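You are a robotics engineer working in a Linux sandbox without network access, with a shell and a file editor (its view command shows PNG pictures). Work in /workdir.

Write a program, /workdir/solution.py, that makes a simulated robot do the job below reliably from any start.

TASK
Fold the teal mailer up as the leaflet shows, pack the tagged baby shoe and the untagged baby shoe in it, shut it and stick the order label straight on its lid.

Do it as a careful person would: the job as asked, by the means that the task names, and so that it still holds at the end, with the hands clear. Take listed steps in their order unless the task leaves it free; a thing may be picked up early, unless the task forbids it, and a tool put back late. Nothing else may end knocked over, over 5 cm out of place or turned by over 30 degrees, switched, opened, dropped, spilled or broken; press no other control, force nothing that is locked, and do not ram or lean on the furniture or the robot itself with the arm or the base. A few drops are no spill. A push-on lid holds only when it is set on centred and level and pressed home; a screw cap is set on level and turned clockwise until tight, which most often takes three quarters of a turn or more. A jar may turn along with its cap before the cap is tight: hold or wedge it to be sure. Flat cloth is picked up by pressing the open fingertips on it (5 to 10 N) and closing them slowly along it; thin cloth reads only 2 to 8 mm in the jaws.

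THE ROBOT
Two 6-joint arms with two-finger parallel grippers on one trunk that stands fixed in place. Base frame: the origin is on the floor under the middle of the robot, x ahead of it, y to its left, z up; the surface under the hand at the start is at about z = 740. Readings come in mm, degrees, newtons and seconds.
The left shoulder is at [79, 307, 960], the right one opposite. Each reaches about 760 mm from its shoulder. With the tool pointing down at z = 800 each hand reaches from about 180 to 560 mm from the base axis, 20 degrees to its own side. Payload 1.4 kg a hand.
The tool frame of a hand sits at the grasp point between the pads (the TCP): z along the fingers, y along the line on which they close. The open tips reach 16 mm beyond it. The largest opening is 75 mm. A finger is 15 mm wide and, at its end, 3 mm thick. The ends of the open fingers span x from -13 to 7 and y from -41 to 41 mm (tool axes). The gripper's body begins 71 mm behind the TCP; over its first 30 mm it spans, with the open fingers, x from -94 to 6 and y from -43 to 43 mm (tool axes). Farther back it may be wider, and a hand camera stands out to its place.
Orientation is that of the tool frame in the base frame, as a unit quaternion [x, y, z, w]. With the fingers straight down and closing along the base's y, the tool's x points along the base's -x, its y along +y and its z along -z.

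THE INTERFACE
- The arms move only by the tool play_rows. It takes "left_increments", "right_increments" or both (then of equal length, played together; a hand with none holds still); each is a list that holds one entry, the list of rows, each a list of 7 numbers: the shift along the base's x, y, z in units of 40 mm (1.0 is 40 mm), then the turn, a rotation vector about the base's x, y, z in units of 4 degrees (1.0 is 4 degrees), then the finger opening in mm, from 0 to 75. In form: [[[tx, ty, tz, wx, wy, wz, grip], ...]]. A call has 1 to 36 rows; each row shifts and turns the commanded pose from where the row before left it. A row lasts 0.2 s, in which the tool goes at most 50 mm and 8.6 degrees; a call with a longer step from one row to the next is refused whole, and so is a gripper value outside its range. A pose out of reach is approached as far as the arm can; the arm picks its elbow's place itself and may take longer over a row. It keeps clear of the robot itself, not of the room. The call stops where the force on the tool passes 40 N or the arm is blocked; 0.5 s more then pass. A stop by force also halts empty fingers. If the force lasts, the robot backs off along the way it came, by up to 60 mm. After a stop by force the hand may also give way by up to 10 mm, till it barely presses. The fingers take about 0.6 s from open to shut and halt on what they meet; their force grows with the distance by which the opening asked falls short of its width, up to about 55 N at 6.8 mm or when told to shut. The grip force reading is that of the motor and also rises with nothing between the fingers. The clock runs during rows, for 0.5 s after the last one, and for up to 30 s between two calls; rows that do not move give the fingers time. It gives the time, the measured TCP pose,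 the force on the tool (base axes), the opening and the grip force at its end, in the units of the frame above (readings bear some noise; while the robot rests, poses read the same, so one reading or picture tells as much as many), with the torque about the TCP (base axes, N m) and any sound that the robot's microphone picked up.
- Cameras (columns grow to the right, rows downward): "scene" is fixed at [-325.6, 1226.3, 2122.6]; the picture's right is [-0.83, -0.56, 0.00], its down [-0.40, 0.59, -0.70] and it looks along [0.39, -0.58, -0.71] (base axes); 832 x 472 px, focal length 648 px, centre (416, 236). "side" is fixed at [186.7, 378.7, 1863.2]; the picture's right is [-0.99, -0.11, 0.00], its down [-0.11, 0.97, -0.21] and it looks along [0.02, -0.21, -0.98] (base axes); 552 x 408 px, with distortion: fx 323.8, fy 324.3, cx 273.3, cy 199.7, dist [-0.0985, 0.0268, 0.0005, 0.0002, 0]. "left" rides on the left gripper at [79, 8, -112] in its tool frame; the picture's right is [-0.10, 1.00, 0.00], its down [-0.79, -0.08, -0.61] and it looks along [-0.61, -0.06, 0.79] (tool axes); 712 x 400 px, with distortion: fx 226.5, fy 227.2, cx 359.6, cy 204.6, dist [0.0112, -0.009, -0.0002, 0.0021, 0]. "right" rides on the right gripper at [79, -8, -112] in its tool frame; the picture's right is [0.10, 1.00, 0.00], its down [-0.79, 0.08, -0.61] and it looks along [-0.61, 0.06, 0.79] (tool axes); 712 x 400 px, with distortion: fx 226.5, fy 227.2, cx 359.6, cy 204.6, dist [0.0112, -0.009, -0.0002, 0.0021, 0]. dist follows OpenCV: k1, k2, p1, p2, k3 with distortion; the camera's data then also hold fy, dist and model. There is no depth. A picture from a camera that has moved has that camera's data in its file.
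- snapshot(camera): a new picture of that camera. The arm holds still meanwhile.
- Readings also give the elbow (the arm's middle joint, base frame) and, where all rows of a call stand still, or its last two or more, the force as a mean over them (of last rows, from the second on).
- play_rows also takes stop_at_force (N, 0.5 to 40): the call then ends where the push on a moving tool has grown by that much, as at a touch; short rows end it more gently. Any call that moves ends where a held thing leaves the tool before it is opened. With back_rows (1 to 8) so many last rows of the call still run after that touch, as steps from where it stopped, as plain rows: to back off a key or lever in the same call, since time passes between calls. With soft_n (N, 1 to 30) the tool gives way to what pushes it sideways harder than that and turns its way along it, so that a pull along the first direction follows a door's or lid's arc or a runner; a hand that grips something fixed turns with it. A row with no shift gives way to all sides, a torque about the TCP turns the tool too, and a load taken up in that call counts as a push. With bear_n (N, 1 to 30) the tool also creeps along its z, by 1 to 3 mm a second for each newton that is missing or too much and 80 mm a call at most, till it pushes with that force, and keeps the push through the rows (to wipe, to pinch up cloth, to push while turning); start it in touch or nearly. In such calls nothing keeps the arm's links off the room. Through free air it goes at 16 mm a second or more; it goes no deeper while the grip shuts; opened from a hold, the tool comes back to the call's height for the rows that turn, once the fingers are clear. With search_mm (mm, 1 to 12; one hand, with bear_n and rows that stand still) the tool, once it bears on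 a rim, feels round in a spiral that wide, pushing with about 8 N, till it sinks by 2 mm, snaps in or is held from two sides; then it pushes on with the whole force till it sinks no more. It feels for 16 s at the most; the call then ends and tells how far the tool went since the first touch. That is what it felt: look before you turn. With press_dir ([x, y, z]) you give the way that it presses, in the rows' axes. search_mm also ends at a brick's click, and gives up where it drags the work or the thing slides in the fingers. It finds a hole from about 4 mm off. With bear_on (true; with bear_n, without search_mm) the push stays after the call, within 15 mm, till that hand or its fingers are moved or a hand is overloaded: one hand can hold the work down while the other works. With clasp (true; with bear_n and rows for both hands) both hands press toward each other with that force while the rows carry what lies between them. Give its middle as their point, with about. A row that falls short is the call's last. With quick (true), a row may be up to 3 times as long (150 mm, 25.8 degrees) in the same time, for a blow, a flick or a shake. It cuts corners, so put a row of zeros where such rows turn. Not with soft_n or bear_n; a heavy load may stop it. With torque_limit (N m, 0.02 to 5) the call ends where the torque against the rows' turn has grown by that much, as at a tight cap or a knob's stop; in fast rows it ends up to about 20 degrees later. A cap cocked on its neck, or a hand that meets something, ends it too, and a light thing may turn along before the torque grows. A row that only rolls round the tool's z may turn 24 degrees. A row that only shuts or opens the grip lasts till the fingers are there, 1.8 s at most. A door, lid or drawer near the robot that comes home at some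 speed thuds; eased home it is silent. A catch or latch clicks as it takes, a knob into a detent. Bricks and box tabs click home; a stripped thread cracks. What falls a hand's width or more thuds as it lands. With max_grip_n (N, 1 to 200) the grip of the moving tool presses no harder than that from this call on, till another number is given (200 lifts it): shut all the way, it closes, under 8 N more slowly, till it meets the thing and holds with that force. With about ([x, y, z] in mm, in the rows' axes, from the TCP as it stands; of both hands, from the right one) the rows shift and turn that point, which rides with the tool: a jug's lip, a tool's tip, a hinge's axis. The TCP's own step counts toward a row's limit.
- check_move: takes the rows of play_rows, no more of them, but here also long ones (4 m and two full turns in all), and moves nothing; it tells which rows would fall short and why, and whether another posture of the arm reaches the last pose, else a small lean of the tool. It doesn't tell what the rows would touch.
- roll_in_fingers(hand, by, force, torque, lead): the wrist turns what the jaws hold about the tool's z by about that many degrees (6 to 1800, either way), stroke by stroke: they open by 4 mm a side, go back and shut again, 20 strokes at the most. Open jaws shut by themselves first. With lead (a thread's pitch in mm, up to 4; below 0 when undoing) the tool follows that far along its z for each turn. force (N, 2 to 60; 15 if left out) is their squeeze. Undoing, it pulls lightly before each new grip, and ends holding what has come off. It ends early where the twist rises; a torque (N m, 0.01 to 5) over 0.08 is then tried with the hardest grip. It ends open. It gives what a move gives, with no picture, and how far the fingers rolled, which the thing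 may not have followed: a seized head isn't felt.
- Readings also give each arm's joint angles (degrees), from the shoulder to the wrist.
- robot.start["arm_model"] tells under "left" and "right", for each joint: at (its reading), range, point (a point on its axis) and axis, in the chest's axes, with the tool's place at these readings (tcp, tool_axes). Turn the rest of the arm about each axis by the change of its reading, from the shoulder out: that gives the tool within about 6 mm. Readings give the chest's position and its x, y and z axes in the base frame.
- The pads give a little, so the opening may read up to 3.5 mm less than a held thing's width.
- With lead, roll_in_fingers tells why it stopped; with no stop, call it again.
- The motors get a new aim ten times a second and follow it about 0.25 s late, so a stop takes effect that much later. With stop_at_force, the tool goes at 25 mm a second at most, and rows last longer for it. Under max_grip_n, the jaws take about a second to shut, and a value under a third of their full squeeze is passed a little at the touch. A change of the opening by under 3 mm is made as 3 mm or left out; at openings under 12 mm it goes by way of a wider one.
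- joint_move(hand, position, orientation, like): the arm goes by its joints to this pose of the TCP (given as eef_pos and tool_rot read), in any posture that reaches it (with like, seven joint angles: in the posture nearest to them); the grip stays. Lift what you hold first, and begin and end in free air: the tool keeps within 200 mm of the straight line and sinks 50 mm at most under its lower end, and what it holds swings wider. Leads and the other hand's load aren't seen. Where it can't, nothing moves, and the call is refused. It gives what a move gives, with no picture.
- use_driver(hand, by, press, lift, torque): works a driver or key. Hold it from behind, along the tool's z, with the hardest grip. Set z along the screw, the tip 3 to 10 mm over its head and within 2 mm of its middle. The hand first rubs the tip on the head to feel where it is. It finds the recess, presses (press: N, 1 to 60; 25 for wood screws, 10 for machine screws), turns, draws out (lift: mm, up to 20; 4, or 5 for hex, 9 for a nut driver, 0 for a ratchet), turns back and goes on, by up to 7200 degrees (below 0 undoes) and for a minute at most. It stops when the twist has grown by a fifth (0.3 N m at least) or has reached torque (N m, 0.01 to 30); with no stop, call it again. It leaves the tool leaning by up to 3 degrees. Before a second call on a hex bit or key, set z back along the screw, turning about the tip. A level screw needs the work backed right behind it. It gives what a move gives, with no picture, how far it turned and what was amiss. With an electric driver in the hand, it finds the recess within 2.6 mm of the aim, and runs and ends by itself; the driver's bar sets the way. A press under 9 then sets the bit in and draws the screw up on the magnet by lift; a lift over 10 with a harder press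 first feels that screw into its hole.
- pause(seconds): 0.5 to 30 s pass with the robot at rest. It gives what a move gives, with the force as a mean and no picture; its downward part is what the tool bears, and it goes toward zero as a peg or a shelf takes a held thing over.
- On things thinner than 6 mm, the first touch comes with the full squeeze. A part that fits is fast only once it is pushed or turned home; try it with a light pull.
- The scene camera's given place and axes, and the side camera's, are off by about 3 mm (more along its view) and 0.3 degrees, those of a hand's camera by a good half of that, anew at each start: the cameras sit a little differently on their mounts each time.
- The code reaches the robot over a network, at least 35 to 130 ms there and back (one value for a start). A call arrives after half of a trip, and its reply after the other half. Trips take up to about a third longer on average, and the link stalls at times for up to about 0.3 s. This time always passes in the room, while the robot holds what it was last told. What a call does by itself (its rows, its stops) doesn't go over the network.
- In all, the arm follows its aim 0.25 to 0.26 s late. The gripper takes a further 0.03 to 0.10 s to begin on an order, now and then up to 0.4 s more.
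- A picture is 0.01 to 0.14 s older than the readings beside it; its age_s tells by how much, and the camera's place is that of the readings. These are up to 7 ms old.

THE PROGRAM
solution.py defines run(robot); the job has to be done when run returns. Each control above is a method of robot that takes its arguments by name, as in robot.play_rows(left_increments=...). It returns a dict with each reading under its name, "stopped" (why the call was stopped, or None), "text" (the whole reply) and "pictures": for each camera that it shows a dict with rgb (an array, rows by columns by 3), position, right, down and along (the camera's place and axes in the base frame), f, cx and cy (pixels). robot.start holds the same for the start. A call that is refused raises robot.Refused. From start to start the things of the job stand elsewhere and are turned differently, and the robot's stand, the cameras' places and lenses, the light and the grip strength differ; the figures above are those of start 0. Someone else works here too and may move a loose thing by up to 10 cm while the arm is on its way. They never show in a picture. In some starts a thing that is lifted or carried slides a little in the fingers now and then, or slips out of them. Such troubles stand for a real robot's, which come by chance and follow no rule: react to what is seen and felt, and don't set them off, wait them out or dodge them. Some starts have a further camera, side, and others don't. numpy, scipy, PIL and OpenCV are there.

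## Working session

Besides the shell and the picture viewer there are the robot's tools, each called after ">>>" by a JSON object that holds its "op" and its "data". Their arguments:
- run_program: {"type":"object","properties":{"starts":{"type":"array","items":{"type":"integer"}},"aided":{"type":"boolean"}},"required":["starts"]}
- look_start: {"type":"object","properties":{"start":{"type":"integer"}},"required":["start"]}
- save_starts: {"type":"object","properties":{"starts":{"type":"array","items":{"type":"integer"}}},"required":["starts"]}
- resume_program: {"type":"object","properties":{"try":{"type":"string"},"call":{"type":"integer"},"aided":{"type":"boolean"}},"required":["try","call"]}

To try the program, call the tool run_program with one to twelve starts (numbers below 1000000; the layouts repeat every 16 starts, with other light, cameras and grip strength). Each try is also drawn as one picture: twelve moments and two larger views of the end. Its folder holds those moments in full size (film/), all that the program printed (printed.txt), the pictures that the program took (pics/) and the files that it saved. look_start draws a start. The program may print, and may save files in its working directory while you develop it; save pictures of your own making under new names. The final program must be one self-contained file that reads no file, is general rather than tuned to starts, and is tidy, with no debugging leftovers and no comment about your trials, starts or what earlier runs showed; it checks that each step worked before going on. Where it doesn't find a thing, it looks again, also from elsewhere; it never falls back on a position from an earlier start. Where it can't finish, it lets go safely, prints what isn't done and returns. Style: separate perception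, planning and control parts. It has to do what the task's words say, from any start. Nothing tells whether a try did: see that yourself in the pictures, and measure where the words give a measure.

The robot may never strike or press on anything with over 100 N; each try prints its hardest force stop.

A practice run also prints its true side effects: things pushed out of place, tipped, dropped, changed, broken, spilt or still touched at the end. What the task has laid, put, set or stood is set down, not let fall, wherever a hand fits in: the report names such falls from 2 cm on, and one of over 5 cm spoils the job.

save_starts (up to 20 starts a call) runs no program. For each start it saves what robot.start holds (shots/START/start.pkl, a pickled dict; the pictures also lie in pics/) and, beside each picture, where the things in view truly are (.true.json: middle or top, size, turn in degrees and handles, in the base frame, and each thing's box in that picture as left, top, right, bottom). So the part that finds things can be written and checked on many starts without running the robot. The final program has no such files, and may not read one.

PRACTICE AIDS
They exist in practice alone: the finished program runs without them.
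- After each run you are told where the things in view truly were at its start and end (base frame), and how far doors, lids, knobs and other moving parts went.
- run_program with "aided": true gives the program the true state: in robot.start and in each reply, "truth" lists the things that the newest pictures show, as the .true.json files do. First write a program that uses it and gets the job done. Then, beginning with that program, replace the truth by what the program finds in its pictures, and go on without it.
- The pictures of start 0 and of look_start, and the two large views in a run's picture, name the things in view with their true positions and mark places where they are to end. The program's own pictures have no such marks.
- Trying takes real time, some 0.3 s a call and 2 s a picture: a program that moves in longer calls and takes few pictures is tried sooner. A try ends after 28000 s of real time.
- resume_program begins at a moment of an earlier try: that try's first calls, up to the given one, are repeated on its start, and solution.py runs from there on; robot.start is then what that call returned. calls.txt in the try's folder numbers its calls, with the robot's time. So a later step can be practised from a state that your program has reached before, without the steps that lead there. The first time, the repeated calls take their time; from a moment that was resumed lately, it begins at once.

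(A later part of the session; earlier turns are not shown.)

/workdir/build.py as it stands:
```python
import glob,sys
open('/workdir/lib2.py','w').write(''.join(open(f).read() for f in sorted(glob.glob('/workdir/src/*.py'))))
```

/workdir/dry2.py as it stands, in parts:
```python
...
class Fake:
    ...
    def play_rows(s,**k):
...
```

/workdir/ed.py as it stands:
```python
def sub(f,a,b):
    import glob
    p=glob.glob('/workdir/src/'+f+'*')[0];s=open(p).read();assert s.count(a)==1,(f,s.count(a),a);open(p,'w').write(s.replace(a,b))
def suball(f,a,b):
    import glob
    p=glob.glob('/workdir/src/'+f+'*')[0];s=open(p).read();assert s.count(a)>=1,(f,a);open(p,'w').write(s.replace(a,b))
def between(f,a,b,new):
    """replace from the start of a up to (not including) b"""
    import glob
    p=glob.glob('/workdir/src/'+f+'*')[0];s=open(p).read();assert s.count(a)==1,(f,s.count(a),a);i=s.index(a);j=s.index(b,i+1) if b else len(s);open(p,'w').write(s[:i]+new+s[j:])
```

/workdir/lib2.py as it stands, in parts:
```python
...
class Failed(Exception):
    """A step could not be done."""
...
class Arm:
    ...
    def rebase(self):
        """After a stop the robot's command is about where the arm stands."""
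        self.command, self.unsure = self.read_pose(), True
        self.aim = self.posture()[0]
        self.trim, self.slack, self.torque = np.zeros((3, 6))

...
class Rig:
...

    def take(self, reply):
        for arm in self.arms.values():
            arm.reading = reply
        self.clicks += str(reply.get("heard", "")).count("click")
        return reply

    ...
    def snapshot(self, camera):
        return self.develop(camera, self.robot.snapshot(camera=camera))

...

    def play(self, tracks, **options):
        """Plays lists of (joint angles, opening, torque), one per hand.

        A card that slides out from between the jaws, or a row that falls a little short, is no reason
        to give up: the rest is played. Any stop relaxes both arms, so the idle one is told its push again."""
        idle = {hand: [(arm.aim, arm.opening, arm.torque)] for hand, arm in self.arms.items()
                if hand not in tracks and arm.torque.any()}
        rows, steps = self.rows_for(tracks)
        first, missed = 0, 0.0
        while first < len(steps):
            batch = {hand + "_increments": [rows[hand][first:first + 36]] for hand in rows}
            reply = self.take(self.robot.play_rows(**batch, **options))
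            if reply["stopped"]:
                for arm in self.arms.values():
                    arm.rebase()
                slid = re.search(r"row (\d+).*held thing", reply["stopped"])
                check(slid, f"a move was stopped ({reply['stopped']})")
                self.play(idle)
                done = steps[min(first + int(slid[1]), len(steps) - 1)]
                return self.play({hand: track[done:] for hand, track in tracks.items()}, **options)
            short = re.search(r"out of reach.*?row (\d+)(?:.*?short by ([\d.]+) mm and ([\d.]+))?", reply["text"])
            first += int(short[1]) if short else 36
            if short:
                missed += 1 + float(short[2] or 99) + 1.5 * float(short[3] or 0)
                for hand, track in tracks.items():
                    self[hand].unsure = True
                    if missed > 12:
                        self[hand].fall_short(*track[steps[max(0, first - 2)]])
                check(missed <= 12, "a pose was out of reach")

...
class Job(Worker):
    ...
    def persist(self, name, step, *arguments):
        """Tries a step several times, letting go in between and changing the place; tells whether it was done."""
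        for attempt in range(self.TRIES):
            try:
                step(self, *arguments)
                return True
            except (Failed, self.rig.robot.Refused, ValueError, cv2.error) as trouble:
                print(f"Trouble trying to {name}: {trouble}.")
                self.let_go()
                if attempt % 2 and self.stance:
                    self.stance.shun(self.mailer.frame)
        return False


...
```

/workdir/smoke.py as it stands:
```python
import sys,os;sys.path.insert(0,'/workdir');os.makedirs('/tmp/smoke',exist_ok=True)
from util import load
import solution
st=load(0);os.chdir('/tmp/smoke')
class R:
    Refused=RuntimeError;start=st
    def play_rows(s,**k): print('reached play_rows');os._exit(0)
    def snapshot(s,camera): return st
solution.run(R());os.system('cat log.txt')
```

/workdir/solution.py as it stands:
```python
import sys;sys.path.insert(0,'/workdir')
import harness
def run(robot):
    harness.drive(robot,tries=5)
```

```bash
cd /workdir; python3 - <<'EOF'
from ed import *
sub('e_','''    def take(self, reply):
''','''    def call(self, control, **arguments):
        try:
            return getattr(self.robot, control)(**arguments)
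        except self.robot.Refused as refusal:
            raise Failed(f"a call was refused ({refusal})") from refusal

    def take(self, reply):
''')
sub('e_','''self.robot.snapshot(camera=camera))''','''self.call("snapshot", camera=camera))''')
sub('e_','''    def play(self, tracks, **options):
''','''    def send(self, rows, **options):
        """Plays one call's rows; after a stop or a refusal the commands start anew from the readings."""
        reply = None
        try:
            reply = self.take(self.call("play_rows", **{hand + "_increments": [rows[hand]] for hand in rows}, **options))
            return reply
        finally:
            if reply is None:
                self.take(self.call("pause", seconds=0.5))
            if reply is None or reply["stopped"]:
                for arm in self.arms.values():
                    arm.rebase()

    def play(self, tracks, **options):
''')
sub('e_','''            batch = {hand + "_increments": [rows[hand][first:first + 36]] for hand in rows}
            reply = self.take(self.robot.play_rows(**batch, **options))
            if reply["stopped"]:
                for arm in self.arms.values():
                    arm.rebase()
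''','''            reply = self.send({hand: rows[hand][first:first + 36] for hand in rows}, **options)
            if reply["stopped"]:
''')
sub('f_','''(Failed, self.rig.robot.Refused, ValueError, cv2.error)''','''(Failed, ValueError, cv2.error)''')
between('e_','    def send(self','    def play(self','''    def send(self, rows, **options):
        """Plays one call's rows; after a stop or a refusal the commands start anew from the readings."""
        try:
            reply = self.call("play_rows", **{hand + "_increments": [rows[hand]] for hand in rows}, **options)
        except Failed as refusal:
            reply = dict(self.call("pause", seconds=0.5), stopped=str(refusal))
        self.take(reply)
        if reply["stopped"]:
            for arm in self.arms.values():
                arm.rebase()
        return reply

''')
EOF
python3 build.py; awk 'length>120' lib2.py; sed -n '/STEP 3 /,/STEP 7 /p' runs/091_start77/log.txt | cut -c1-330; grep -n "" runs/091_start77/trace.txt | awk -F'[: ]' '$2>=60 && $2<=135' | grep "slide\|bear_down\|let_go" | cut -c1-250
```

```text
STEP 3 call 47 t=78 cpu=5 choose a place for the blank
  stances (380,60,3)=30 left None
STEP 4 call 47 t=78 cpu=12 lay the blank ready
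  look 73 lr (391,199,-177) mv 1/0 err(1,0,-0) tilt 0  [n201 ov0.89]  0.5s
  look 77 lr (390,230,141) mv 5/2 err(-2,-0,-0) tilt 0  [n176 ov0.92]  0.6s
  look 81 lr (390,231,140) mv 1/0 err(-1,-0,-1) tilt 0  [n197 ov0.88]  0.4s
  look 85 lr (404,223,100) mv 16/6 err(-1,-0,-1) tilt 0  [n216 ov0.95]  0.8s
  look 89 lr (404,223,100) mv 1/0 err(-0,-0,-1) tilt 0  [n223 ov0.89]  0.4s
  ! 91 stopped in row 30 (left hand): the force on the tool passed its limit at 40 N (the readings are from after the stop); the commanded pose is now the measured one [] [-1.7, -0.5, 1.6] [-2.0, -2.2, 1.8] take_stance:2503/slide:2520
>> Trouble trying to lay the blank ready: a move was stopped (stopped in row 30 (left hand): the force on the tool passed its limit at 40 N (the readings are from after the stop); the commanded pose is now the measured one).
  look 104 lr (400,152,60) mv 71/40 err(1,1,-0) tilt 0  [n204 ov0.88]  1.5s
  look 108 lr (402,152,60) mv 1/0 err(1,-1,0) tilt 0  [n195 ov0.95]  0.5s
  look 112 lr (400,107,34) mv 9/2 err(0,-0,0) tilt 0  [n199 ov0.95]  0.7s
  look 116 lr (398,107,34) mv 1/0 err(-1,1,-0) tilt 0  [n194 ov0.91]  0.4s
  look 120 lr (388,51,7) mv 13/4 err(-0,-0,-0) tilt 0  [n218 ov0.93]  0.7s
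  look 124 lr (387,51,7) mv 1/0 err(-1,0,-0) tilt 0  [n238 ov0.90]  0.5s
  look 127 lr (381,58,5) mv 2/1 err(-2,0,-0) tilt 0  [n256 ov0.92]  0.6s
STEP 5 call 128 t=258 cpu=28 calibrate the arms again
  calib views 14 misfit 0.83 (382,58,5) true (385,61,5) [array([ 0.9, -1.6, -0.2]), array([0.6, 1.5, 2. ])]
STEP 6 call 168 t=326 cpu=32 fold the front wall
  look 171 rl (383,58,5) mv 2/0 err(2,-0,0) tilt 0 F=1/0 [n103 ov0.99]  0.8s
  look 174 r (384,57,5) mv 2/0 err(3,-0,0) tilt 0  [n41 ov0.99]  0.2s
  look 179 r (385,57,5) mv 1/0 err(3,-2,0) tilt 0 F=12/8 [n40 ov0.99]  0.4s
  ! 180 stopped in row 7 (right hand): the force on the tool passed its limit at 40 N (the readings are from after the stop); the commanded pose is now the measured one [] [0.0, 0.2, -0.9] [0.8, -0.6, 0.9] fold_flap:2571
>> Trouble trying to fold the front wall: a move was stopped (stopped in row 7 (right hand): the force on the tool passed its limit at 40 N (the readings are from after the stop); the commanded pose is now the measured one).
  look 193 rl (383,58,5) mv 3/0 err(2,-0,0) tilt 0 F=9/8 [n103 ov0.99]  1.1s
  look 196 r (383,58,5) mv 1/0 err(1,-1,0) tilt 0  [n40 ov0.99]  0.3s
  look 201 r (383,58,5) mv 0/0 err(1,-0,0) tilt 0 F=16/16 [n40 ov0.99]  0.6s
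  look 204 r (382,59,5) mv 1/0 err(0,0,0) tilt 0 F=73/73 [n102 ov0.98]  0.4s
STEP 7 call 204 t=407 cpu=37 fold the first lid wing
52:71 t136 take_stance:2503/slide:2517/travel:2323 L goal[-112.  -90.   72.] d[ 2.2 -0.1 -1.2] f[-2.  0. -2.] w0.0
53:72 t141 take_stance:2503/slide:2517/travel:2323 R goal[-112.   90.   72.] d[-1.3  0.5  0.1] f[2. 0. 1.] w0.0
54:76 t151 take_stance:2503/slide:2520 L goal[-140.  -11.   72.] d[-2.5 -3.1 -0.3] f[ 1.  0. -2.] w0.0 | R goal[ -1. 103.  72.] d[-2.9  3.6 -1.1] f[-0.  1. -1.] w0.0
55:79 t155 take_stance:2503/slide:2517/travel:2323 L goal[112. -90.  72.] d[-1.5  1.   0.6] f[-0. -1.  0.] w0.0
56:80 t158 take_stance:2503/slide:2517/travel:2323 R goal[-177.    0.   72.] d[-0.9  1.5 -2.3] f[ 1.  3. -0.] w0.0
57:84 t168 take_stance:2503/slide:2520 L goal[  -2. -138.   72.] d[ 1.3 -1.5 -1.8] f[ 1.  0. -1.] w0.0 | R goal[-115.  143.   72.] d[-5.   1.4 -1.1] f[-1. -0. -1.] w0.0
58:87 t172 take_stance:2503/slide:2517/travel:2323 L goal[177.   0.  72.] d[-0.9  1.  -1.6] f[ 0. -2.  0.] w0.0
59:88 t175 take_stance:2503/slide:2517/travel:2323 R goal[-112.  -90.   72.] d[-1.3  0.6 -1.1] f[-1.  3. -0.] w0.0
60:91 t182 take_stance:2503/slide:2520 L goal[  40. -106.    5.] d[0. 0. 0.] f[-0.  2.  2.] w9.9 | R goal[-219.   49.   11.] d[0. 0. 0.] f[-2.  2.  2.] w0.0
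61:92 t183 let_go:2749/let_go:2369 L goal[  40. -106.    5.] d[-0.8 -0.4  0.3] f[ 0. -0.  0.] w24.0
62:93 t187 let_go:2749/let_go:2371/rest:2330/travel:2309/rest:2330/travel:2323 L goal[175.  84. 195.] d[ 0.5  1.3 -2.9] f[-1. -1. -0.] w74.8
63:94 t189 let_go:2749/let_go:2371/rest:2330/travel:2310/find_command:2266 L goal[175.  84. 195.] d[-0.9  1.4 -1.2] f[-0.  0. -0.] w74.8
64:95 t191 let_go:2749/let_go:2371/rest:2330/travel:2310/find_command:2266 L goal[175.  84. 195.] d[-0.3  1.8 -2.7] f[-0.  0. -0.] w74.8
65:96 t192 let_go:2749/let_go:2371/rest:2330/travel:2323 L goal[175.  84. 195.] d[ 0.1  2.3 -2.8] f[0. 0. 0.] w74.8
66:97 t193 let_go:2749/let_go:2369 R goal[-220.   52.    8.] d[ 0.1 -0.2 -0.3] f[-2.  3.  5.] w13.9
67:98 t198 let_go:2749/let_go:2371/rest:2330/travel:2309/rest:2330/travel:2323 R goal[-573.  220.  195.] d[-1.9  5.6 -8.1] f[ 1.  1. -0.] w75.0
68:99 t200 let_go:2749/let_go:2371/rest:2330/travel:2310/find_command:2266 R goal[-573.  220.  195.] d[-2.5  4.4 -7.9] f[ 1. -0. -1.] w75.0
69:100 t202 let_go:2749/let_go:2371/rest:2330/travel:2310/find_command:2266 R goal[-573.  220.  195.] d[-2.9  7.7 -9.8] f[-1. -0.  1.] w75.0
70:101 t204 let_go:2749/let_go:2371/rest:2330/travel:2323 R goal[-573.  220.  195.] d[ 0.6  7.5 -7.8] f[-1.  0. -1.] w75.0
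71:102 t207 take_stance:2503/slide:2517/travel:2323 L goal[177.   0.  72.] d[-0.9  2.5 -1.5] f[-0. -1.  1.] w0.0
72:103 t212 take_stance:2503/slide:2517/travel:2323 R goal[-112.  -90.   72.] d[-1.2 -1.6 -0.7] f[-1.  3.  1.] w0.0
73:106 t217 take_stance:2503/slide:2517/travel:2323 L goal[177.   0.  72.] d[-0.3  0.9 -0.6] f[-1.  1. -0.] w0.0
74:107 t219 take_stance:2503/slide:2517/travel:2323 R goal[-112.  -90.   72.] d[-0.4  0.1 -1.4] f[ 2.  1. -2.] w0.0
75:111 t229 take_stance:2503/slide:2520 L goal[ 100. -108.   72.] d[ 4.2  0.3 -0.4] f[ 0.  0. -1.] w0.0 | R goal[-193.  -32.   72.] d[-1.6 -5.1 -0.2] f[-0.  0. -2.] w0.0
76:114 t233 take_stance:2503/slide:2517/travel:2323 L goal[102. 195.  72.] d[-0.9 -1.4 -0.9] f[ 1. -1.  0.] w0.0
77:115 t236 take_stance:2503/slide:2517/travel:2323 R goal[115.  -0.  72.] d[-0.2 -3.  -0.6] f[-3. -1.  0.] w0.0
78:119 t246 take_stance:2503/slide:2520 L goal[148.  71.  72.] d[ 3.1  2.8 -1. ] f[ 0.  0. -1.] w0.0 | R goal[ 48. -97.  72.] d[ 1.1 -5.8 -1. ] f[-0. -0. -0.] w0.0
79:122 t250 take_stance:2503/slide:2517/travel:2323 L goal[-50. 268.  72.] d[-0.6 -1.4 -0.4] f[ 1. -0.  0.] w0.0
80:123 t251 take_stance:2503/slide:2517/travel:2323 R goal[115.  -0.  72.] d[ 4.  -0.9  5. ] f[-2. -1.  1.] w0.0
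81:126 t258 take_stance:2503/slide:2520 L goal[-36. 284.  72.] d[ 1.  -3.7  0.5] f[-1. -0. -1.] w0.0 | R goal[106.   3.  72.] d[ 2.2 -3.5 -1.7] f[ 1.  0. -1.] w0.0
```

```bash
cd /workdir; cat dryall.sh; grep -n "Refused\|pause\|search_fold" dry2.py dry.py harness.py | head; time ./dryall.sh "0 10" "13 9" 2>&1 | tail -20 | cut -c1-220
```

```text
#!/bin/bash
cd /workdir; export OMP_NUM_THREADS=1
a=${1:-"0 1 2 3 4 5 6 7"}; b=${2:-"8 9 10 11 12 13 14 15"}
timeout 570 python3 dry2.py $a > tmp/d1.txt 2>&1 & timeout 570 python3 dry2.py $b > tmp/d2.txt 2>&1; wait; cat tmp/d1.txt tmp/d2.txt | grep -v "^ *$" | grep -v "room front" | cut -c1-700
dry2.py:10:    Refused=RuntimeError
dry.py:8:    Refused=RuntimeError
dry.py:14:    def pause(s,seconds): return s.reply()
harness.py:29:        if k in('start','Refused'): return v
LAYOUT 0
   STANCE(395,20,7)=2 shoe-l5(260,500,60) slide(395,20,7)[(50,268),(115,0)] STANCE(335,90,-80)=7 STANCE(425,80,-90)=0 STANCE(410,80,-87)=1 carry(335,90,-80) carry(425,80,-90) shoe-l6(448,80,-90) shoe-l0(400,80,-90) STANC
   sim 766 calls 263 shots 100 cpu 39 ['choose a place for the blank:6', 'choose places for the box:5']
   fold the right front ear TRAVELGAP=-33; fold the right back ear:fold_ear2643 leanr=6; lock the right side:roll_side_in2694 wingr=-5; lock the right side:roll_side_in2695 wingr=-5; lock the right side:roll_side_in2696 
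LAYOUT 10
   STANCE(380,50,2)=13 shoe-l0(380,500,0) shoe-l0(260,580,0) slide(319,116,-43)[(-50,268),(112,90)] slide(380,50,2)[(50,268),(115,0)] STANCE(345,70,-85)=21 STANCE(380,175,-90)=0 STANCE(375,70,-109)=20 carry(345,70,-85) c
   sim 796 calls 277 shots 107 cpu 42 ['choose a place for the blank:6', 'lay the blank ready:6', 'choose places for the box:7']
   turn the mailer:carry2570 wingl=-11; fold the right front ear TRAVELGAP=-35; lock the right side:roll_side_in2691 hh=4; lock the right side:roll_side_in2694 wingr=-5; lock the right side:roll_side_in2695 wingr=-5; loc
LAYOUT 13
   STANCE(360,60,-3)=19 shoe-l2(420,620,0) slide(307,271,-177)[(-112,-90),(-112,90)] shoe-l0(460,500,0) slide(314,227,-133)[(-177,0),(-50,268)] slide(322,199,-90)[(-115,0),(102,195)] slide(341,130,-47)[(-50,268),(115,0)]
   sim 874 calls 306 shots 123 cpu 55 ['choose a place for the blank:7', 'lay the blank ready:13', 'choose places for the box:9']
   lay the blank ready:slide2557 trunkl=4; fold the right front ear TRAVELGAP=-32; fold the right back ear:fold_ear2643 leanr=7; lock the right side:roll_side_in2694 wingr=-4; lock the right side:roll_side_in2695 wingr=-
LAYOUT 9
   STANCE(385,0,0)=0 slide(301,100,-74)[(-112,90),(102,195)] slide(343,50,-37)[(-102,195),(115,0)] slide(385,0,0)[(50,268),(115,0)] STANCE(385,55,-83)=11 carry(385,55,-83) shoe-l2(408,58,-83) shoe-l0(360,52,-83) STANCE(4
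   sim 747 calls 251 shots 105 cpu 37 ['lay the blank ready:6', 'choose a place for shutting:6']
   turn the mailer:carry2570 wingl=-1; fold the right front ear TRAVELGAP=-24; lock the right side:roll_side_in2694 wingr=-5; lock the right side:roll_side_in2695 wingr=-5; lock the right side:roll_side_in2696 wingr=-5; 
real	1m32.761s
user	2m54.039s
sys	0m0.238s
```

```bash
cd /workdir; grep -n -B8 -A3 "TRAVELGAP" dry2.py | cut -c1-260; sed -n '/^def plan_travel/,/^def /p' src/d_routes.py; sed -n '/^class Ear/,/^def ear_axes/p' src/d_recipes.py
```

```text
93-def carry(s,route): _carry(s,route);G['moves'].append('carry'+fmt(s.mailer.frame))
94-Job.carry=carry
95-_put=Job.put_shoe
96-def put(s,grip,spot,*a): _put(s,grip,spot,*a);G['moves'].append(f'shoe-{grip.hand[0]}{grip.awkwardness:.0f}'+fmt(spot))
97-Job.put_shoe=put
98-_pt=lib2.plan_travel
99-def pt(*a):
100-    r=_pt(*a)
101:    if r[1]<5: k=(G['step'],'TRAVELGAP');W[k]=min(W.get(k,99),r[1])
102-    return r
103-lib2.plan_travel=pt
104-SUB={'find_mailer':find_mailer,'calibrate':calibrate,'survey_room':survey}
def plan_travel(model, start, goal, obstacles, other_arm, load):
    """Steps (joint angles, opening) from one waypoint to another, and the least gap to the other arm."""
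    def rise(way, height):
        lift = max(0.0, TABLE_Z + height - apply(way.tool, TIP)[2])
        steps = np.linspace(0, lift, int(np.ceil(lift / 22)) + 1)
        return [(model.reach(way.lifted(step).tool), way.opening) for step in steps]

    def swing(a, b):
        count = int(max(np.abs(a - b).max() / 4, gap(forward(model.hand, a), forward(model.hand, b))[0] / 22)) + 1
        return [(q, goal.opening) for q in np.linspace(a, b, count + 1)[1:]]

    def gaps(q, opening):
        arm = model.spheres(q, opening)
        held = carried(model.tool_at(q), load) if len(load) else load
        return (obstacles.clearance(np.vstack([arm[BELOW_ELBOW], held])), own_gap(arm),
                clearance(np.vstack([padded(arm)[BELOW_ELBOW], held]), other_arm),
                2 * body_gap(model.hand, q, opening) if arm[HAND, 0].min() < 260 else np.inf)

    best = (np.inf,)
    rest = model.joints(rest_way(model.hand).tool)
    for by_rest, height in itertools.product((False, True), (0, 60, 100, 140, 180, 220)):
        up, down = rise(start, height), rise(goal, height)[::-1]
        stops = [up[-1][0]] + [rest] * by_rest + [down[0][0]]
        across = [step for a, b in zip(stops, stops[1:]) for step in swing(a, b)]
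        hurry = 2.0 * (len(up) + len(down)) + len(across)
        if hurry < best[0]:
            found = np.array([gaps(*step) for step in up[1:] + across + down[1:]])
            cost = hurry + shortfall(found.min(1), 30).sum() + 40 * shortfall(found[:, 0], 14).sum()
            if cost < best[0]:
                best = (cost, up + up[-1:] + across[1::2] + down[:1] + down, found[:, 2].min())
    return best[1:]


def calibration_ways(model, picture, blank, obstacles, heights, count, posture):
class Ear:
    """The hand pinches an ear from above and twists it inward; its wall leans out, so that it clears the base."""

    def __init__(self, hand, wall):
        self.hand, self.bench, self.wall, self.name = hand, Bench(hand), wall, f"{hand} {wall} ear"
        self.holder = Press(Bench(OTHER[hand]), attitude(25, 0, {"right": 55, "left": 0}[hand]), (175, -20), 14)
        self.sign, self.radius, self.height, self.tilt, self.first, self.lean = {
            "front": (-1, 34, 44, 0, 20, 12), "back": (1, 50, 45, 30, 0, 8)}[wall]

    def way(self, angle, opening=0.0, aside=0.0):
        up, along = ear_axes(self.sign, self.lean, angle)
        target = (EAR_X, self.sign * (WALL_Y + aside), CARD / 2) + self.height * up + self.radius * along
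        rotation = facing(-up * cosd(self.tilt) - along * sind(self.tilt), along * self.sign)
        return self.bench.way(rotation, np.zeros(3), target, opening)

    def astride(self, wall_angle, ear_angle):
        """The open jaws about the ear as it stands."""
        angle = max(self.first, ear_angle)
        aside = 40 * (cosd(wall_angle) - sind(self.lean)) + self.radius * sind(angle - ear_angle + 2)
        return self.way(angle, 50, 0.6 * aside), self.way(angle)

    def twisting(self, start):
        return [self.way(angle) for angle in (*np.linspace(max(self.first, start), 158, 8)[1:], 158, 158)]

    def returning(self):
        return [self.way(angle) for angle in (132, 106, 81)]

    def ways(self):
        return self.holder.ways() + by(self.hand, [self.astride(62, -2)[0], *map(self.way, (35, 80, 115, 143))])


def ear_axes(sign, lean, angle):
```

```bash
cd /workdir; cp lib2.py solution.py; python3 -u smoke.py
```

```text
reached play_rows
```

>>> {"op": "run_program", "data": {"starts": [80,81,82,83,84,85,90,91,92,93,94,95]}}

```text
start 80: the program ran to its end; ended at 968 s after 453 calls; force stops 0; side effects: none; picture: runs/092_start80/film.png
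truly, at the start (base frame, mm): teal mailer middle [402.0, 170.0, 741.0], turned -19.0 degrees; tagged baby shoe middle [294.0, 445.0, 761.0], turned -178.0 degrees; teal mailer inside top [403.0, 174.0, 742.0], turned -19.0 degrees; untagged baby shoe middle [370.0, 556.0, 761.0], turned -126.0 degrees; order label middle [259.0, -203.0, 815.0], turned -98.0 degrees; teal mailer left front ear middle [268.0, 121.0, 741.0], turned to -0.0 degrees (shut 90.0, open 0.0); teal mailer left lid wing middle [367.0, 376.0, 741.0], turned to 0.0 degrees (shut 90.0, open 0.0); teal mailer front wall middle [373.0, 84.0, 741.0], turned to 0.0 degrees (shut 90.0, open 0.0); teal mailer left back ear middle [326.0, 291.0, 741.0], turned to 0.0 degrees (shut 90.0, open 0.0); teal mailer left outer wall middle [293.0, 207.0, 741.0], turned to 0.0 degrees (shut 90.0, open 0.0); teal mailer left wall top middle [264.0, 217.0, 741.0], turned to 0.0 degrees (shut 90.0, open 0.0); teal mailer left inner wall middle [234.0, 227.0, 741.0], turned to 0.0 degrees (shut 90.0, open 0.0); teal mailer lid middle [461.0, 341.0, 741.0], turned to 0.0 degrees (shut 90.0, open 0.0); teal mailer right front ear middle [478.0, 50.0, 741.0], turned to -0.0 degrees (shut 90.0, open 0.0); label feeder middle [299.0, -209.0, 777.0], turned -98.0 degrees; teal mailer tuck flap middle [489.0, 423.0, 741.0], turned to -0.0 degrees (shut 90.0, open 0.0)
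truly, at the end (base frame, mm): teal mailer middle [386.0, -9.0, 741.0], turned -90.0 degrees; tagged baby shoe middle [358.0, -15.0, 763.0], turned 86.0 degrees; teal mailer inside top [390.0, -9.0, 742.0], turned -90.0 degrees; untagged baby shoe middle [405.0, -13.0, 763.0], turned 92.0 degrees; order label middle [384.0, -29.0, 798.0], turned -90.0 degrees; label feeder middle [299.0, -209.0, 777.0], turned -98.0 degrees; teal mailer right wall top middle [386.0, -92.0, 799.0], turned to 87.2 degrees (shut 90.0, open 0.0); teal mailer right front ear middle [351.0, -92.0, 769.0], turned to 89.5 degrees (shut 90.0, open 0.0); teal mailer right outer wall middle [386.0, -95.0, 770.0], turned to 89.6 degrees (shut 90.0, open 0.0); teal mailer right inner wall middle [386.0, -90.0, 771.0], turned to 92.2 degrees (shut 90.0, open 0.0); teal mailer left wall top middle [387.0, 75.0, 799.0], turned to 88.5 degrees (shut 90.0, open 0.0); teal mailer right lid wing middle [384.0, -85.0, 775.0], turned to 93.6 degrees (shut 90.0, open 0.0); teal mailer left front ear middle [352.0, 75.0, 769.0], turned to 89.5 degrees (shut 90.0, open 0.0); teal mailer right back ear middle [420.0, -93.0, 768.0], turned to 89.6 degrees (shut 90.0, open 0.0); teal mailer left outer wall middle [387.0, 77.0, 770.0], turned to 89.5 degrees (shut 90.0, open 0.0); teal mailer left inner wall middle [387.0, 72.0, 771.0], turned to 90.9 degrees (shut 90.0, open 0.0)
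truly, parts that move: teal mailer left front ear turns from 90 (shut) to 0 (open) degrees: -0 at the start, -1.9 to 126.9 on the way, 89.5 at the end; teal mailer left lid wing turns from 90 (shut) to 0 (open) degrees: 0 at the start, 0 to 118.9 on the way, 89.8 at the end; teal mailer front wall turns from 90 (shut) to 0 (open) degrees: 0 at the start, 0 to 91.4 on the way, 89.2 at the end; teal mailer left back ear turns from 90 (shut) to 0 (open) degrees: 0 at the start, -5.7 to 126.7 on the way, 89.6 at the end; teal mailer left outer wall turns from 90 (shut) to 0 (open) degrees: 0 at the start, -6.2 to 90.4 on the way, 89.5 at the end; teal mailer left wall top turns from 90 (shut) to 0 (open) degrees: 0 at the start, -0.6 to 103.4 on the way, 88.5 at the end; teal mailer left inner wall turns from 90 (shut) to 0 (open) degrees: 0 at the start, -1.3 to 107.8 on the way, 90.9 at the end; teal mailer lid turns from 90 (shut) to 0 (open) degrees: 0 at the start, -61.9 to 90.7 on the way, 90.6 at the end
Trouble trying to raise the left outer wall: it has sprung back.
The mailer is folded, packed, shut and labelled.

start 81: the program ran to its end; ended at 898 s after 419 calls; force stops 0; side effects: none; picture: runs/092_start81/film.png
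truly, at the start (base frame, mm): teal mailer middle [389.0, 138.0, 741.0], turned 139.0 degrees; tagged baby shoe middle [480.0, 416.0, 761.0], turned -170.0 degrees; teal mailer inside top [386.0, 135.0, 742.0], turned 139.0 degrees; untagged baby shoe middle [513.0, 502.0, 761.0], turned -10.0 degrees; order label middle [544.0, -260.0, 815.0], turned -63.0 degrees; teal mailer lid middle [270.0, 1.0, 741.0], turned to -0.0 degrees (shut 90.0, open 0.0); teal mailer tuck flap middle [213.0, -65.0, 741.0], turned to -0.0 degrees (shut 90.0, open 0.0); teal mailer left lid wing middle [344.0, -66.0, 741.0], turned to 0.0 degrees (shut 90.0, open 0.0); teal mailer back wall middle [329.0, 69.0, 741.0], turned to -0.0 degrees (shut 90.0, open 0.0); teal mailer right lid wing middle [194.0, 64.0, 741.0], turned to 0.0 degrees (shut 90.0, open 0.0); teal mailer left back ear middle [414.0, -3.0, 741.0], turned to 0.0 degrees (shut 90.0, open 0.0); teal mailer right back ear middle [246.0, 143.0, 741.0], turned to 0.0 degrees (shut 90.0, open 0.0); teal mailer left outer wall middle [476.0, 62.0, 741.0], turned to 0.0 degrees (shut 90.0, open 0.0); teal mailer right outer wall middle [302.0, 213.0, 741.0], turned to 0.0 degrees (shut 90.0, open 0.0); teal mailer left wall top middle [499.0, 42.0, 741.0], turned to 0.0 degrees (shut 90.0, open 0.0); teal mailer right wall top middle [278.0, 233.0, 741.0], turned to 0.0 degrees (shut 90.0, open 0.0)
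truly, at the end (base frame, mm): teal mailer middle [392.0, -1.0, 741.0], turned -68.0 degrees; tagged baby shoe middle [412.0, 2.0, 763.0], turned 110.0 degrees; teal mailer inside top [396.0, 1.0, 742.0], turned -68.0 degrees; untagged baby shoe middle [368.0, -14.0, 763.0], turned -70.0 degrees; order label middle [396.0, -16.0, 798.0], turned -69.0 degrees; teal mailer left wall top middle [361.0, 77.0, 799.0], turned to 87.8 degrees (shut 90.0, open 0.0); teal mailer left back ear middle [393.0, 90.0, 768.0], turned to 89.6 degrees (shut 90.0, open 0.0); teal mailer left outer wall middle [360.0, 79.0, 770.0], turned to 89.6 degrees (shut 90.0, open 0.0); teal mailer right front ear middle [391.0, -91.0, 769.0], turned to 89.6 degrees (shut 90.0, open 0.0); teal mailer left inner wall middle [362.0, 75.0, 771.0], turned to 91.8 degrees (shut 90.0, open 0.0); teal mailer left lid wing middle [362.0, 71.0, 775.0], turned to 89.7 degrees (shut 90.0, open 0.0); label feeder middle [580.0, -242.0, 777.0], turned -63.0 degrees; teal mailer right wall top middle [423.0, -78.0, 799.0], turned to 87.8 degrees (shut 90.0, open 0.0); teal mailer left front ear middle [329.0, 64.0, 769.0], turned to 89.6 degrees (shut 90.0, open 0.0); teal mailer right outer wall middle [424.0, -80.0, 770.0], turned to 89.6 degrees (shut 90.0, open 0.0); teal mailer right inner wall middle [422.0, -76.0, 771.0], turned to 91.6 degrees (shut 90.0, open 0.0)
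truly, parts that move: teal mailer lid turns from 90 (shut) to 0 (open) degrees: -0 at the start, -66.4 to 91 on the way, 90.8 at the end; teal mailer tuck flap turns from 90 (shut) to 0 (open) degrees: -0 at the start, -0 to 97.5 on the way, 89.7 at the end; teal mailer left lid wing turns from 90 (shut) to 0 (open) degrees: 0 at the start, 0 to 126.2 on the way, 89.7 at the end; teal mailer back wall turns from 90 (shut) to 0 (open) degrees: -0 at the start, -0.1 to 91.3 on the way, 91.1 at the end; teal mailer right lid wing turns from 90 (shut) to 0 (open) degrees: 0 at the start, 0 to 172 on the way, 93.9 at the end; teal mailer left back ear turns from 90 (shut) to 0 (open) degrees: 0 at the start, -4.6 to 126.1 on the way, 89.6 at the end; teal mailer right back ear turns from 90 (shut) to 0 (open) degrees: 0 at the start, -4.6 to 128 on the way, 89.6 at the end; teal mailer left outer wall turns from 90 (shut) to 0 (open) degrees: 0 at the start, -6.4 to 90.4 on the way, 89.6 at the end
The mailer is folded, packed, shut and labelled.

start 82: the program ran to its end; ended at 938 s after 443 calls; force stops 1, the hardest at 40 N; side effects: none; picture: runs/092_start82/film.png
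truly, at the start (base frame, mm): teal mailer middle [313.0, 7.0, 741.0], turned -89.0 degrees; tagged baby shoe middle [459.0, 234.0, 761.0], turned 157.0 degrees; teal mailer inside top [317.0, 7.0, 742.0], turned -89.0 degrees; untagged baby shoe middle [320.0, 363.0, 761.0], turned -68.0 degrees; order label middle [468.0, -314.0, 815.0], turned -97.0 degrees; teal mailer right outer wall middle [316.0, -108.0, 741.0], turned to 0.0 degrees (shut 90.0, open 0.0); teal mailer right wall top middle [316.0, -140.0, 741.0], turned to 0.0 degrees (shut 90.0, open 0.0); teal mailer right back ear middle [405.0, -103.0, 741.0], turned to 0.0 degrees (shut 90.0, open 0.0); teal mailer right inner wall middle [317.0, -171.0, 741.0], turned to 0.0 degrees (shut 90.0, open 0.0); teal mailer right front ear middle [226.0, -106.0, 741.0], turned to -0.0 degrees (shut 90.0, open 0.0); teal mailer back wall middle [404.0, 8.0, 741.0], turned to -0.0 degrees (shut 90.0, open 0.0); teal mailer front wall middle [223.0, 5.0, 741.0], turned to 0.0 degrees (shut 90.0, open 0.0); teal mailer left inner wall middle [310.0, 184.0, 741.0], turned to 0.0 degrees (shut 90.0, open 0.0); teal mailer left wall top middle [310.0, 153.0, 741.0], turned to 0.0 degrees (shut 90.0, open 0.0); teal mailer left outer wall middle [311.0, 122.0, 741.0], turned to 0.0 degrees (shut 90.0, open 0.0); teal mailer left front ear middle [222.0, 116.0, 741.0], turned to -0.0 degrees (shut 90.0, open 0.0)
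truly, at the end (base frame, mm): teal mailer middle [394.0, -10.0, 741.0], turned -88.0 degrees; tagged baby shoe middle [364.0, -19.0, 763.0], turned 90.0 degrees; teal mailer inside top [398.0, -10.0, 742.0], turned -88.0 degrees; untagged baby shoe middle [415.0, -17.0, 763.0], turned 95.0 degrees; order label middle [394.0, -28.0, 798.0], turned -87.0 degrees; label feeder middle [508.0, -318.0, 777.0], turned -97.0 degrees; teal mailer right wall top middle [397.0, -94.0, 799.0], turned to 87.5 degrees (shut 90.0, open 0.0); teal mailer right front ear middle [362.0, -95.0, 769.0], turned to 89.5 degrees (shut 90.0, open 0.0); teal mailer right outer wall middle [397.0, -96.0, 770.0], turned to 89.6 degrees (shut 90.0, open 0.0); teal mailer left wall top middle [391.0, 73.0, 799.0], turned to 88.7 degrees (shut 90.0, open 0.0); teal mailer right inner wall middle [397.0, -91.0, 771.0], turned to 91.8 degrees (shut 90.0, open 0.0); teal mailer right lid wing middle [395.0, -87.0, 775.0], turned to 93.6 degrees (shut 90.0, open 0.0); teal mailer left front ear middle [356.0, 72.0, 769.0], turned to 89.6 degrees (shut 90.0, open 0.0); teal mailer left outer wall middle [390.0, 76.0, 770.0], turned to 89.6 degrees (shut 90.0, open 0.0); teal mailer left inner wall middle [391.0, 71.0, 771.0], turned to 90.9 degrees (shut 90.0, open 0.0); teal mailer left lid wing middle [389.0, 67.0, 775.0], turned to 89.4 degrees (shut 90.0, open 0.0)
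truly, parts that move: teal mailer right outer wall turns from 90 (shut) to 0 (open) degrees: 0 at the start, -6.3 to 90.4 on the way, 89.6 at the end; teal mailer right wall top turns from 90 (shut) to 0 (open) degrees: 0 at the start, -0.5 to 103.4 on the way, 87.5 at the end; teal mailer right back ear turns from 90 (shut) to 0 (open) degrees: 0 at the start, -5.3 to 127.7 on the way, 89.6 at the end; teal mailer right inner wall turns from 90 (shut) to 0 (open) degrees: 0 at the start, -0.1 to 106.4 on the way, 91.8 at the end; teal mailer right front ear turns from 90 (shut) to 0 (open) degrees: -0 at the start, -3.4 to 126.8 on the way, 89.5 at the end; teal mailer back wall turns from 90 (shut) to 0 (open) degrees: -0 at the start, -0.1 to 91.3 on the way, 91.1 at the end; teal mailer front wall turns from 90 (shut) to 0 (open) degrees: 0 at the start, 0 to 90.8 on the way, 89.3 at the end; teal mailer left inner wall turns from 90 (shut) to 0 (open) degrees: 0 at the start, -0.6 to 106.7 on the way, 90.9 at the end
Trouble trying to lay the blank ready: the shoe has slipped out.
Trouble trying to fold the second lid wing: a move was stopped (stopped in row 8 (left hand): the force on the tool passed its limit at 40 N (the readings are from after the stop); the commanded pose is now the measured one).
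The mailer is folded, packed, shut and labelled.

start 83: the program ran to its end; ended at 933 s after 435 calls; force stops 0; side effects: none; picture: runs/092_start83/film.png
truly, at the start (base frame, mm): teal mailer middle [431.0, -43.0, 741.0], turned -87.0 degrees; tagged baby shoe middle [430.0, 258.0, 761.0], turned 87.0 degrees; teal mailer inside top [435.0, -43.0, 742.0], turned -87.0 degrees; untagged baby shoe middle [610.0, 205.0, 761.0], turned -59.0 degrees; order label middle [542.0, -427.0, 815.0], turned -55.0 degrees; teal mailer right inner wall middle [440.0, -220.0, 741.0], turned to 0.0 degrees (shut 90.0, open 0.0); teal mailer right wall top middle [439.0, -189.0, 741.0], turned to 0.0 degrees (shut 90.0, open 0.0); teal mailer right front ear middle [347.0, -159.0, 741.0], turned to -0.0 degrees (shut 90.0, open 0.0); teal mailer right outer wall middle [437.0, -158.0, 741.0], turned to 0.0 degrees (shut 90.0, open 0.0); teal mailer right back ear middle [526.0, -149.0, 741.0], turned to 0.0 degrees (shut 90.0, open 0.0); teal mailer front wall middle [340.0, -48.0, 741.0], turned to 0.0 degrees (shut 90.0, open 0.0); teal mailer back wall middle [522.0, -38.0, 741.0], turned to -0.0 degrees (shut 90.0, open 0.0); label feeder middle [575.0, -404.0, 777.0], turned -55.0 degrees; teal mailer right lid wing middle [619.0, -132.0, 741.0], turned to 0.0 degrees (shut 90.0, open 0.0); teal mailer left front ear middle [335.0, 63.0, 741.0], turned to -0.0 degrees (shut 90.0, open 0.0); teal mailer lid middle [611.0, -33.0, 741.0], turned to -0.0 degrees (shut 90.0, open 0.0)
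truly, at the end (base frame, mm): teal mailer middle [450.0, -2.0, 741.0], turned -66.0 degrees; tagged baby shoe middle [467.0, 15.0, 763.0], turned -58.0 degrees; teal mailer inside top [454.0, 0.0, 742.0], turned -66.0 degrees; untagged baby shoe middle [421.0, -5.0, 763.0], turned -68.0 degrees; order label middle [456.0, -20.0, 798.0], turned -66.0 degrees; label feeder middle [575.0, -404.0, 777.0], turned -55.0 degrees; teal mailer left wall top middle [416.0, 75.0, 799.0], turned to 88.3 degrees (shut 90.0, open 0.0); teal mailer right front ear middle [453.0, -92.0, 769.0], turned to 89.5 degrees (shut 90.0, open 0.0); teal mailer left outer wall middle [415.0, 77.0, 770.0], turned to 89.6 degrees (shut 90.0, open 0.0); teal mailer right wall top middle [485.0, -78.0, 799.0], turned to 88.9 degrees (shut 90.0, open 0.0); teal mailer left back ear middle [447.0, 88.0, 768.0], turned to 89.6 degrees (shut 90.0, open 0.0); teal mailer left inner wall middle [417.0, 72.0, 771.0], turned to 91.3 degrees (shut 90.0, open 0.0); teal mailer left front ear middle [384.0, 60.0, 769.0], turned to 89.6 degrees (shut 90.0, open 0.0); teal mailer left lid wing middle [417.0, 68.0, 775.0], turned to 90.1 degrees (shut 90.0, open 0.0); teal mailer right outer wall middle [485.0, -80.0, 770.0], turned to 89.5 degrees (shut 90.0, open 0.0); teal mailer right lid wing middle [480.0, -72.0, 775.0], turned to 94.2 degrees (shut 90.0, open 0.0)
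truly, parts that move: teal mailer right inner wall turns from 90 (shut) to 0 (open) degrees: 0 at the start, 0 to 100.9 on the way, 90.4 at the end; teal mailer right wall top turns from 90 (shut) to 0 (open) degrees: 0 at the start, -0.5 to 102.9 on the way, 88.9 at the end; teal mailer right front ear turns from 90 (shut) to 0 (open) degrees: -0 at the start, -3.7 to 128.1 on the way, 89.5 at the end; teal mailer right outer wall turns from 90 (shut) to 0 (open) degrees: 0 at the start, -6.3 to 90.4 on the way, 89.5 at the end; teal mailer right back ear turns from 90 (shut) to 0 (open) degrees: 0 at the start, -5.5 to 127.8 on the way, 89.6 at the end; teal mailer front wall turns from 90 (shut) to 0 (open) degrees: 0 at the start, 0 to 91.3 on the way, 89.3 at the end; teal mailer back wall turns from 90 (shut) to 0 (open) degrees: -0 at the start, -0.1 to 91.3 on the way, 91.1 at the end; teal mailer right lid wing turns from 90 (shut) to 0 (open) degrees: 0 at the start, 0 to 171 on the way, 94.2 at the end
The mailer is folded, packed, shut and labelled.

start 84: the program ran to its end; ended at 855 s after 393 calls; force stops 0; side effects: none; picture: runs/092_start84/film.png
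truly, at the start (base frame, mm): teal mailer middle [338.0, -56.0, 741.0], turned 8.0 degrees; tagged baby shoe middle [474.0, 389.0, 761.0], turned 174.0 degrees; teal mailer inside top [338.0, -52.0, 742.0], turned 8.0 degrees; untagged baby shoe middle [341.0, 384.0, 761.0], turned -139.0 degrees; order label middle [294.0, -413.0, 815.0], turned -64.0 degrees; teal mailer lid middle [313.0, 123.0, 741.0], turned to 0.0 degrees (shut 90.0, open 0.0); teal mailer front wall middle [351.0, -146.0, 741.0], turned to 0.0 degrees (shut 90.0, open 0.0); teal mailer tuck flap middle [301.0, 209.0, 741.0], turned to -0.0 degrees (shut 90.0, open 0.0); teal mailer left front ear middle [241.0, -160.0, 741.0], turned to -0.0 degrees (shut 90.0, open 0.0); teal mailer right lid wing middle [411.0, 139.0, 741.0], turned to 0.0 degrees (shut 90.0, open 0.0); teal mailer left lid wing middle [214.0, 111.0, 741.0], turned to 0.0 degrees (shut 90.0, open 0.0); teal mailer left outer wall middle [224.0, -72.0, 741.0], turned to -0.0 degrees (shut 90.0, open 0.0); teal mailer back wall middle [325.0, 34.0, 741.0], turned to -0.0 degrees (shut 90.0, open 0.0); teal mailer left wall top middle [193.0, -77.0, 741.0], turned to 0.0 degrees (shut 90.0, open 0.0); teal mailer right front ear middle [461.0, -129.0, 741.0], turned to -0.0 degrees (shut 90.0, open 0.0); teal mailer right outer wall middle [452.0, -40.0, 741.0], turned to 0.0 degrees (shut 90.0, open 0.0)
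truly, at the end (base frame, mm): teal mailer middle [414.0, 0.0, 741.0], turned -76.0 degrees; teal mailer inside top [418.0, 1.0, 742.0], turned -76.0 degrees; untagged baby shoe middle [435.0, -1.0, 763.0], turned 102.0 degrees; order label middle [416.0, -19.0, 798.0], turned -76.0 degrees; label feeder middle [330.0, -395.0, 777.0], turned -64.0 degrees; teal mailer left wall top middle [395.0, 81.0, 799.0], turned to 88.4 degrees (shut 90.0, open 0.0); teal mailer left outer wall middle [394.0, 83.0, 770.0], turned to 89.6 degrees (shut 90.0, open 0.0); teal mailer left front ear middle [361.0, 73.0, 769.0], turned to 89.5 degrees (shut 90.0, open 0.0); teal mailer left inner wall middle [395.0, 79.0, 771.0], turned to 91.2 degrees (shut 90.0, open 0.0); teal mailer left lid wing middle [394.0, 75.0, 775.0], turned to 89.8 degrees (shut 90.0, open 0.0); teal mailer right wall top middle [434.0, -82.0, 799.0], turned to 88.0 degrees (shut 90.0, open 0.0); teal mailer left back ear middle [428.0, 89.0, 768.0], turned to 89.6 degrees (shut 90.0, open 0.0); teal mailer right outer wall middle [434.0, -84.0, 770.0], turned to 89.6 degrees (shut 90.0, open 0.0); teal mailer right inner wall middle [433.0, -79.0, 771.0], turned to 91.4 degrees (shut 90.0, open 0.0); teal mailer right lid wing middle [430.0, -75.0, 775.0], turned to 93.3 degrees (shut 90.0, open 0.0); teal mailer right back ear middle [467.0, -74.0, 768.0], turned to 89.6 degrees (shut 90.0, open 0.0)
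truly, parts that move: teal mailer lid turns from 90 (shut) to 0 (open) degrees: 0 at the start, -62.2 to 91 on the way, 90.8 at the end; teal mailer front wall turns from 90 (shut) to 0 (open) degrees: 0 at the start, 0 to 91.3 on the way, 89.3 at the end; teal mailer tuck flap turns from 90 (shut) to 0 (open) degrees: -0 at the start, -0 to 93.2 on the way, 88.9 at the end; teal mailer left front ear turns from 90 (shut) to 0 (open) degrees: -0 at the start, -2.7 to 127.5 on the way, 89.5 at the end; teal mailer right lid wing turns from 90 (shut) to 0 (open) degrees: 0 at the start, 0 to 170.3 on the way, 93.3 at the end; teal mailer left lid wing turns from 90 (shut) to 0 (open) degrees: 0 at the start, 0 to 118.8 on the way, 89.8 at the end; teal mailer left outer wall turns from 90 (shut) to 0 (open) degrees: -0 at the start, -6.3 to 90.4 on the way, 89.6 at the end; teal mailer back wall turns from 90 (shut) to 0 (open) degrees: -0 at the start, -0.1 to 91.3 on the way, 91.2 at the end
The mailer is folded, packed, shut and labelled.

start 85: the program ran to its end; ended at 907 s after 424 calls; force stops 0; side effects: none; picture: runs/092_start85/film.png
truly, at the start (base frame, mm): teal mailer middle [458.0, 158.0, 741.0], turned -136.0 degrees; tagged baby shoe middle [605.0, 390.0, 761.0], turned 159.0 degrees; teal mailer inside top [461.0, 155.0, 742.0], turned -136.0 degrees; untagged baby shoe middle [406.0, 426.0, 761.0], turned 43.0 degrees; order label middle [556.0, -224.0, 815.0], turned -81.0 degrees; teal mailer right inner wall middle [332.0, 34.0, 741.0], turned to 0.0 degrees (shut 90.0, open 0.0); teal mailer right wall top middle [354.0, 55.0, 741.0], turned to 0.0 degrees (shut 90.0, open 0.0); teal mailer front wall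 middle [395.0, 222.0, 741.0], turned to 0.0 degrees (shut 90.0, open 0.0); teal mailer right front ear middle [316.0, 144.0, 741.0], turned to -0.0 degrees (shut 90.0, open 0.0); teal mailer right outer wall middle [376.0, 77.0, 741.0], turned to 0.0 degrees (shut 90.0, open 0.0); teal mailer right back ear middle [441.0, 16.0, 741.0], turned to 0.0 degrees (shut 90.0, open 0.0); teal mailer left front ear middle [475.0, 299.0, 741.0], turned to -0.0 degrees (shut 90.0, open 0.0); teal mailer right lid wing middle [515.0, -43.0, 741.0], turned to 0.0 degrees (shut 90.0, open 0.0); teal mailer left outer wall middle [541.0, 238.0, 741.0], turned to 0.0 degrees (shut 90.0, open 0.0); teal mailer left wall top middle [563.0, 260.0, 741.0], turned to 0.0 degrees (shut 90.0, open 0.0); teal mailer back wall middle [522.0, 92.0, 741.0], turned to -0.0 degrees (shut 90.0, open 0.0)
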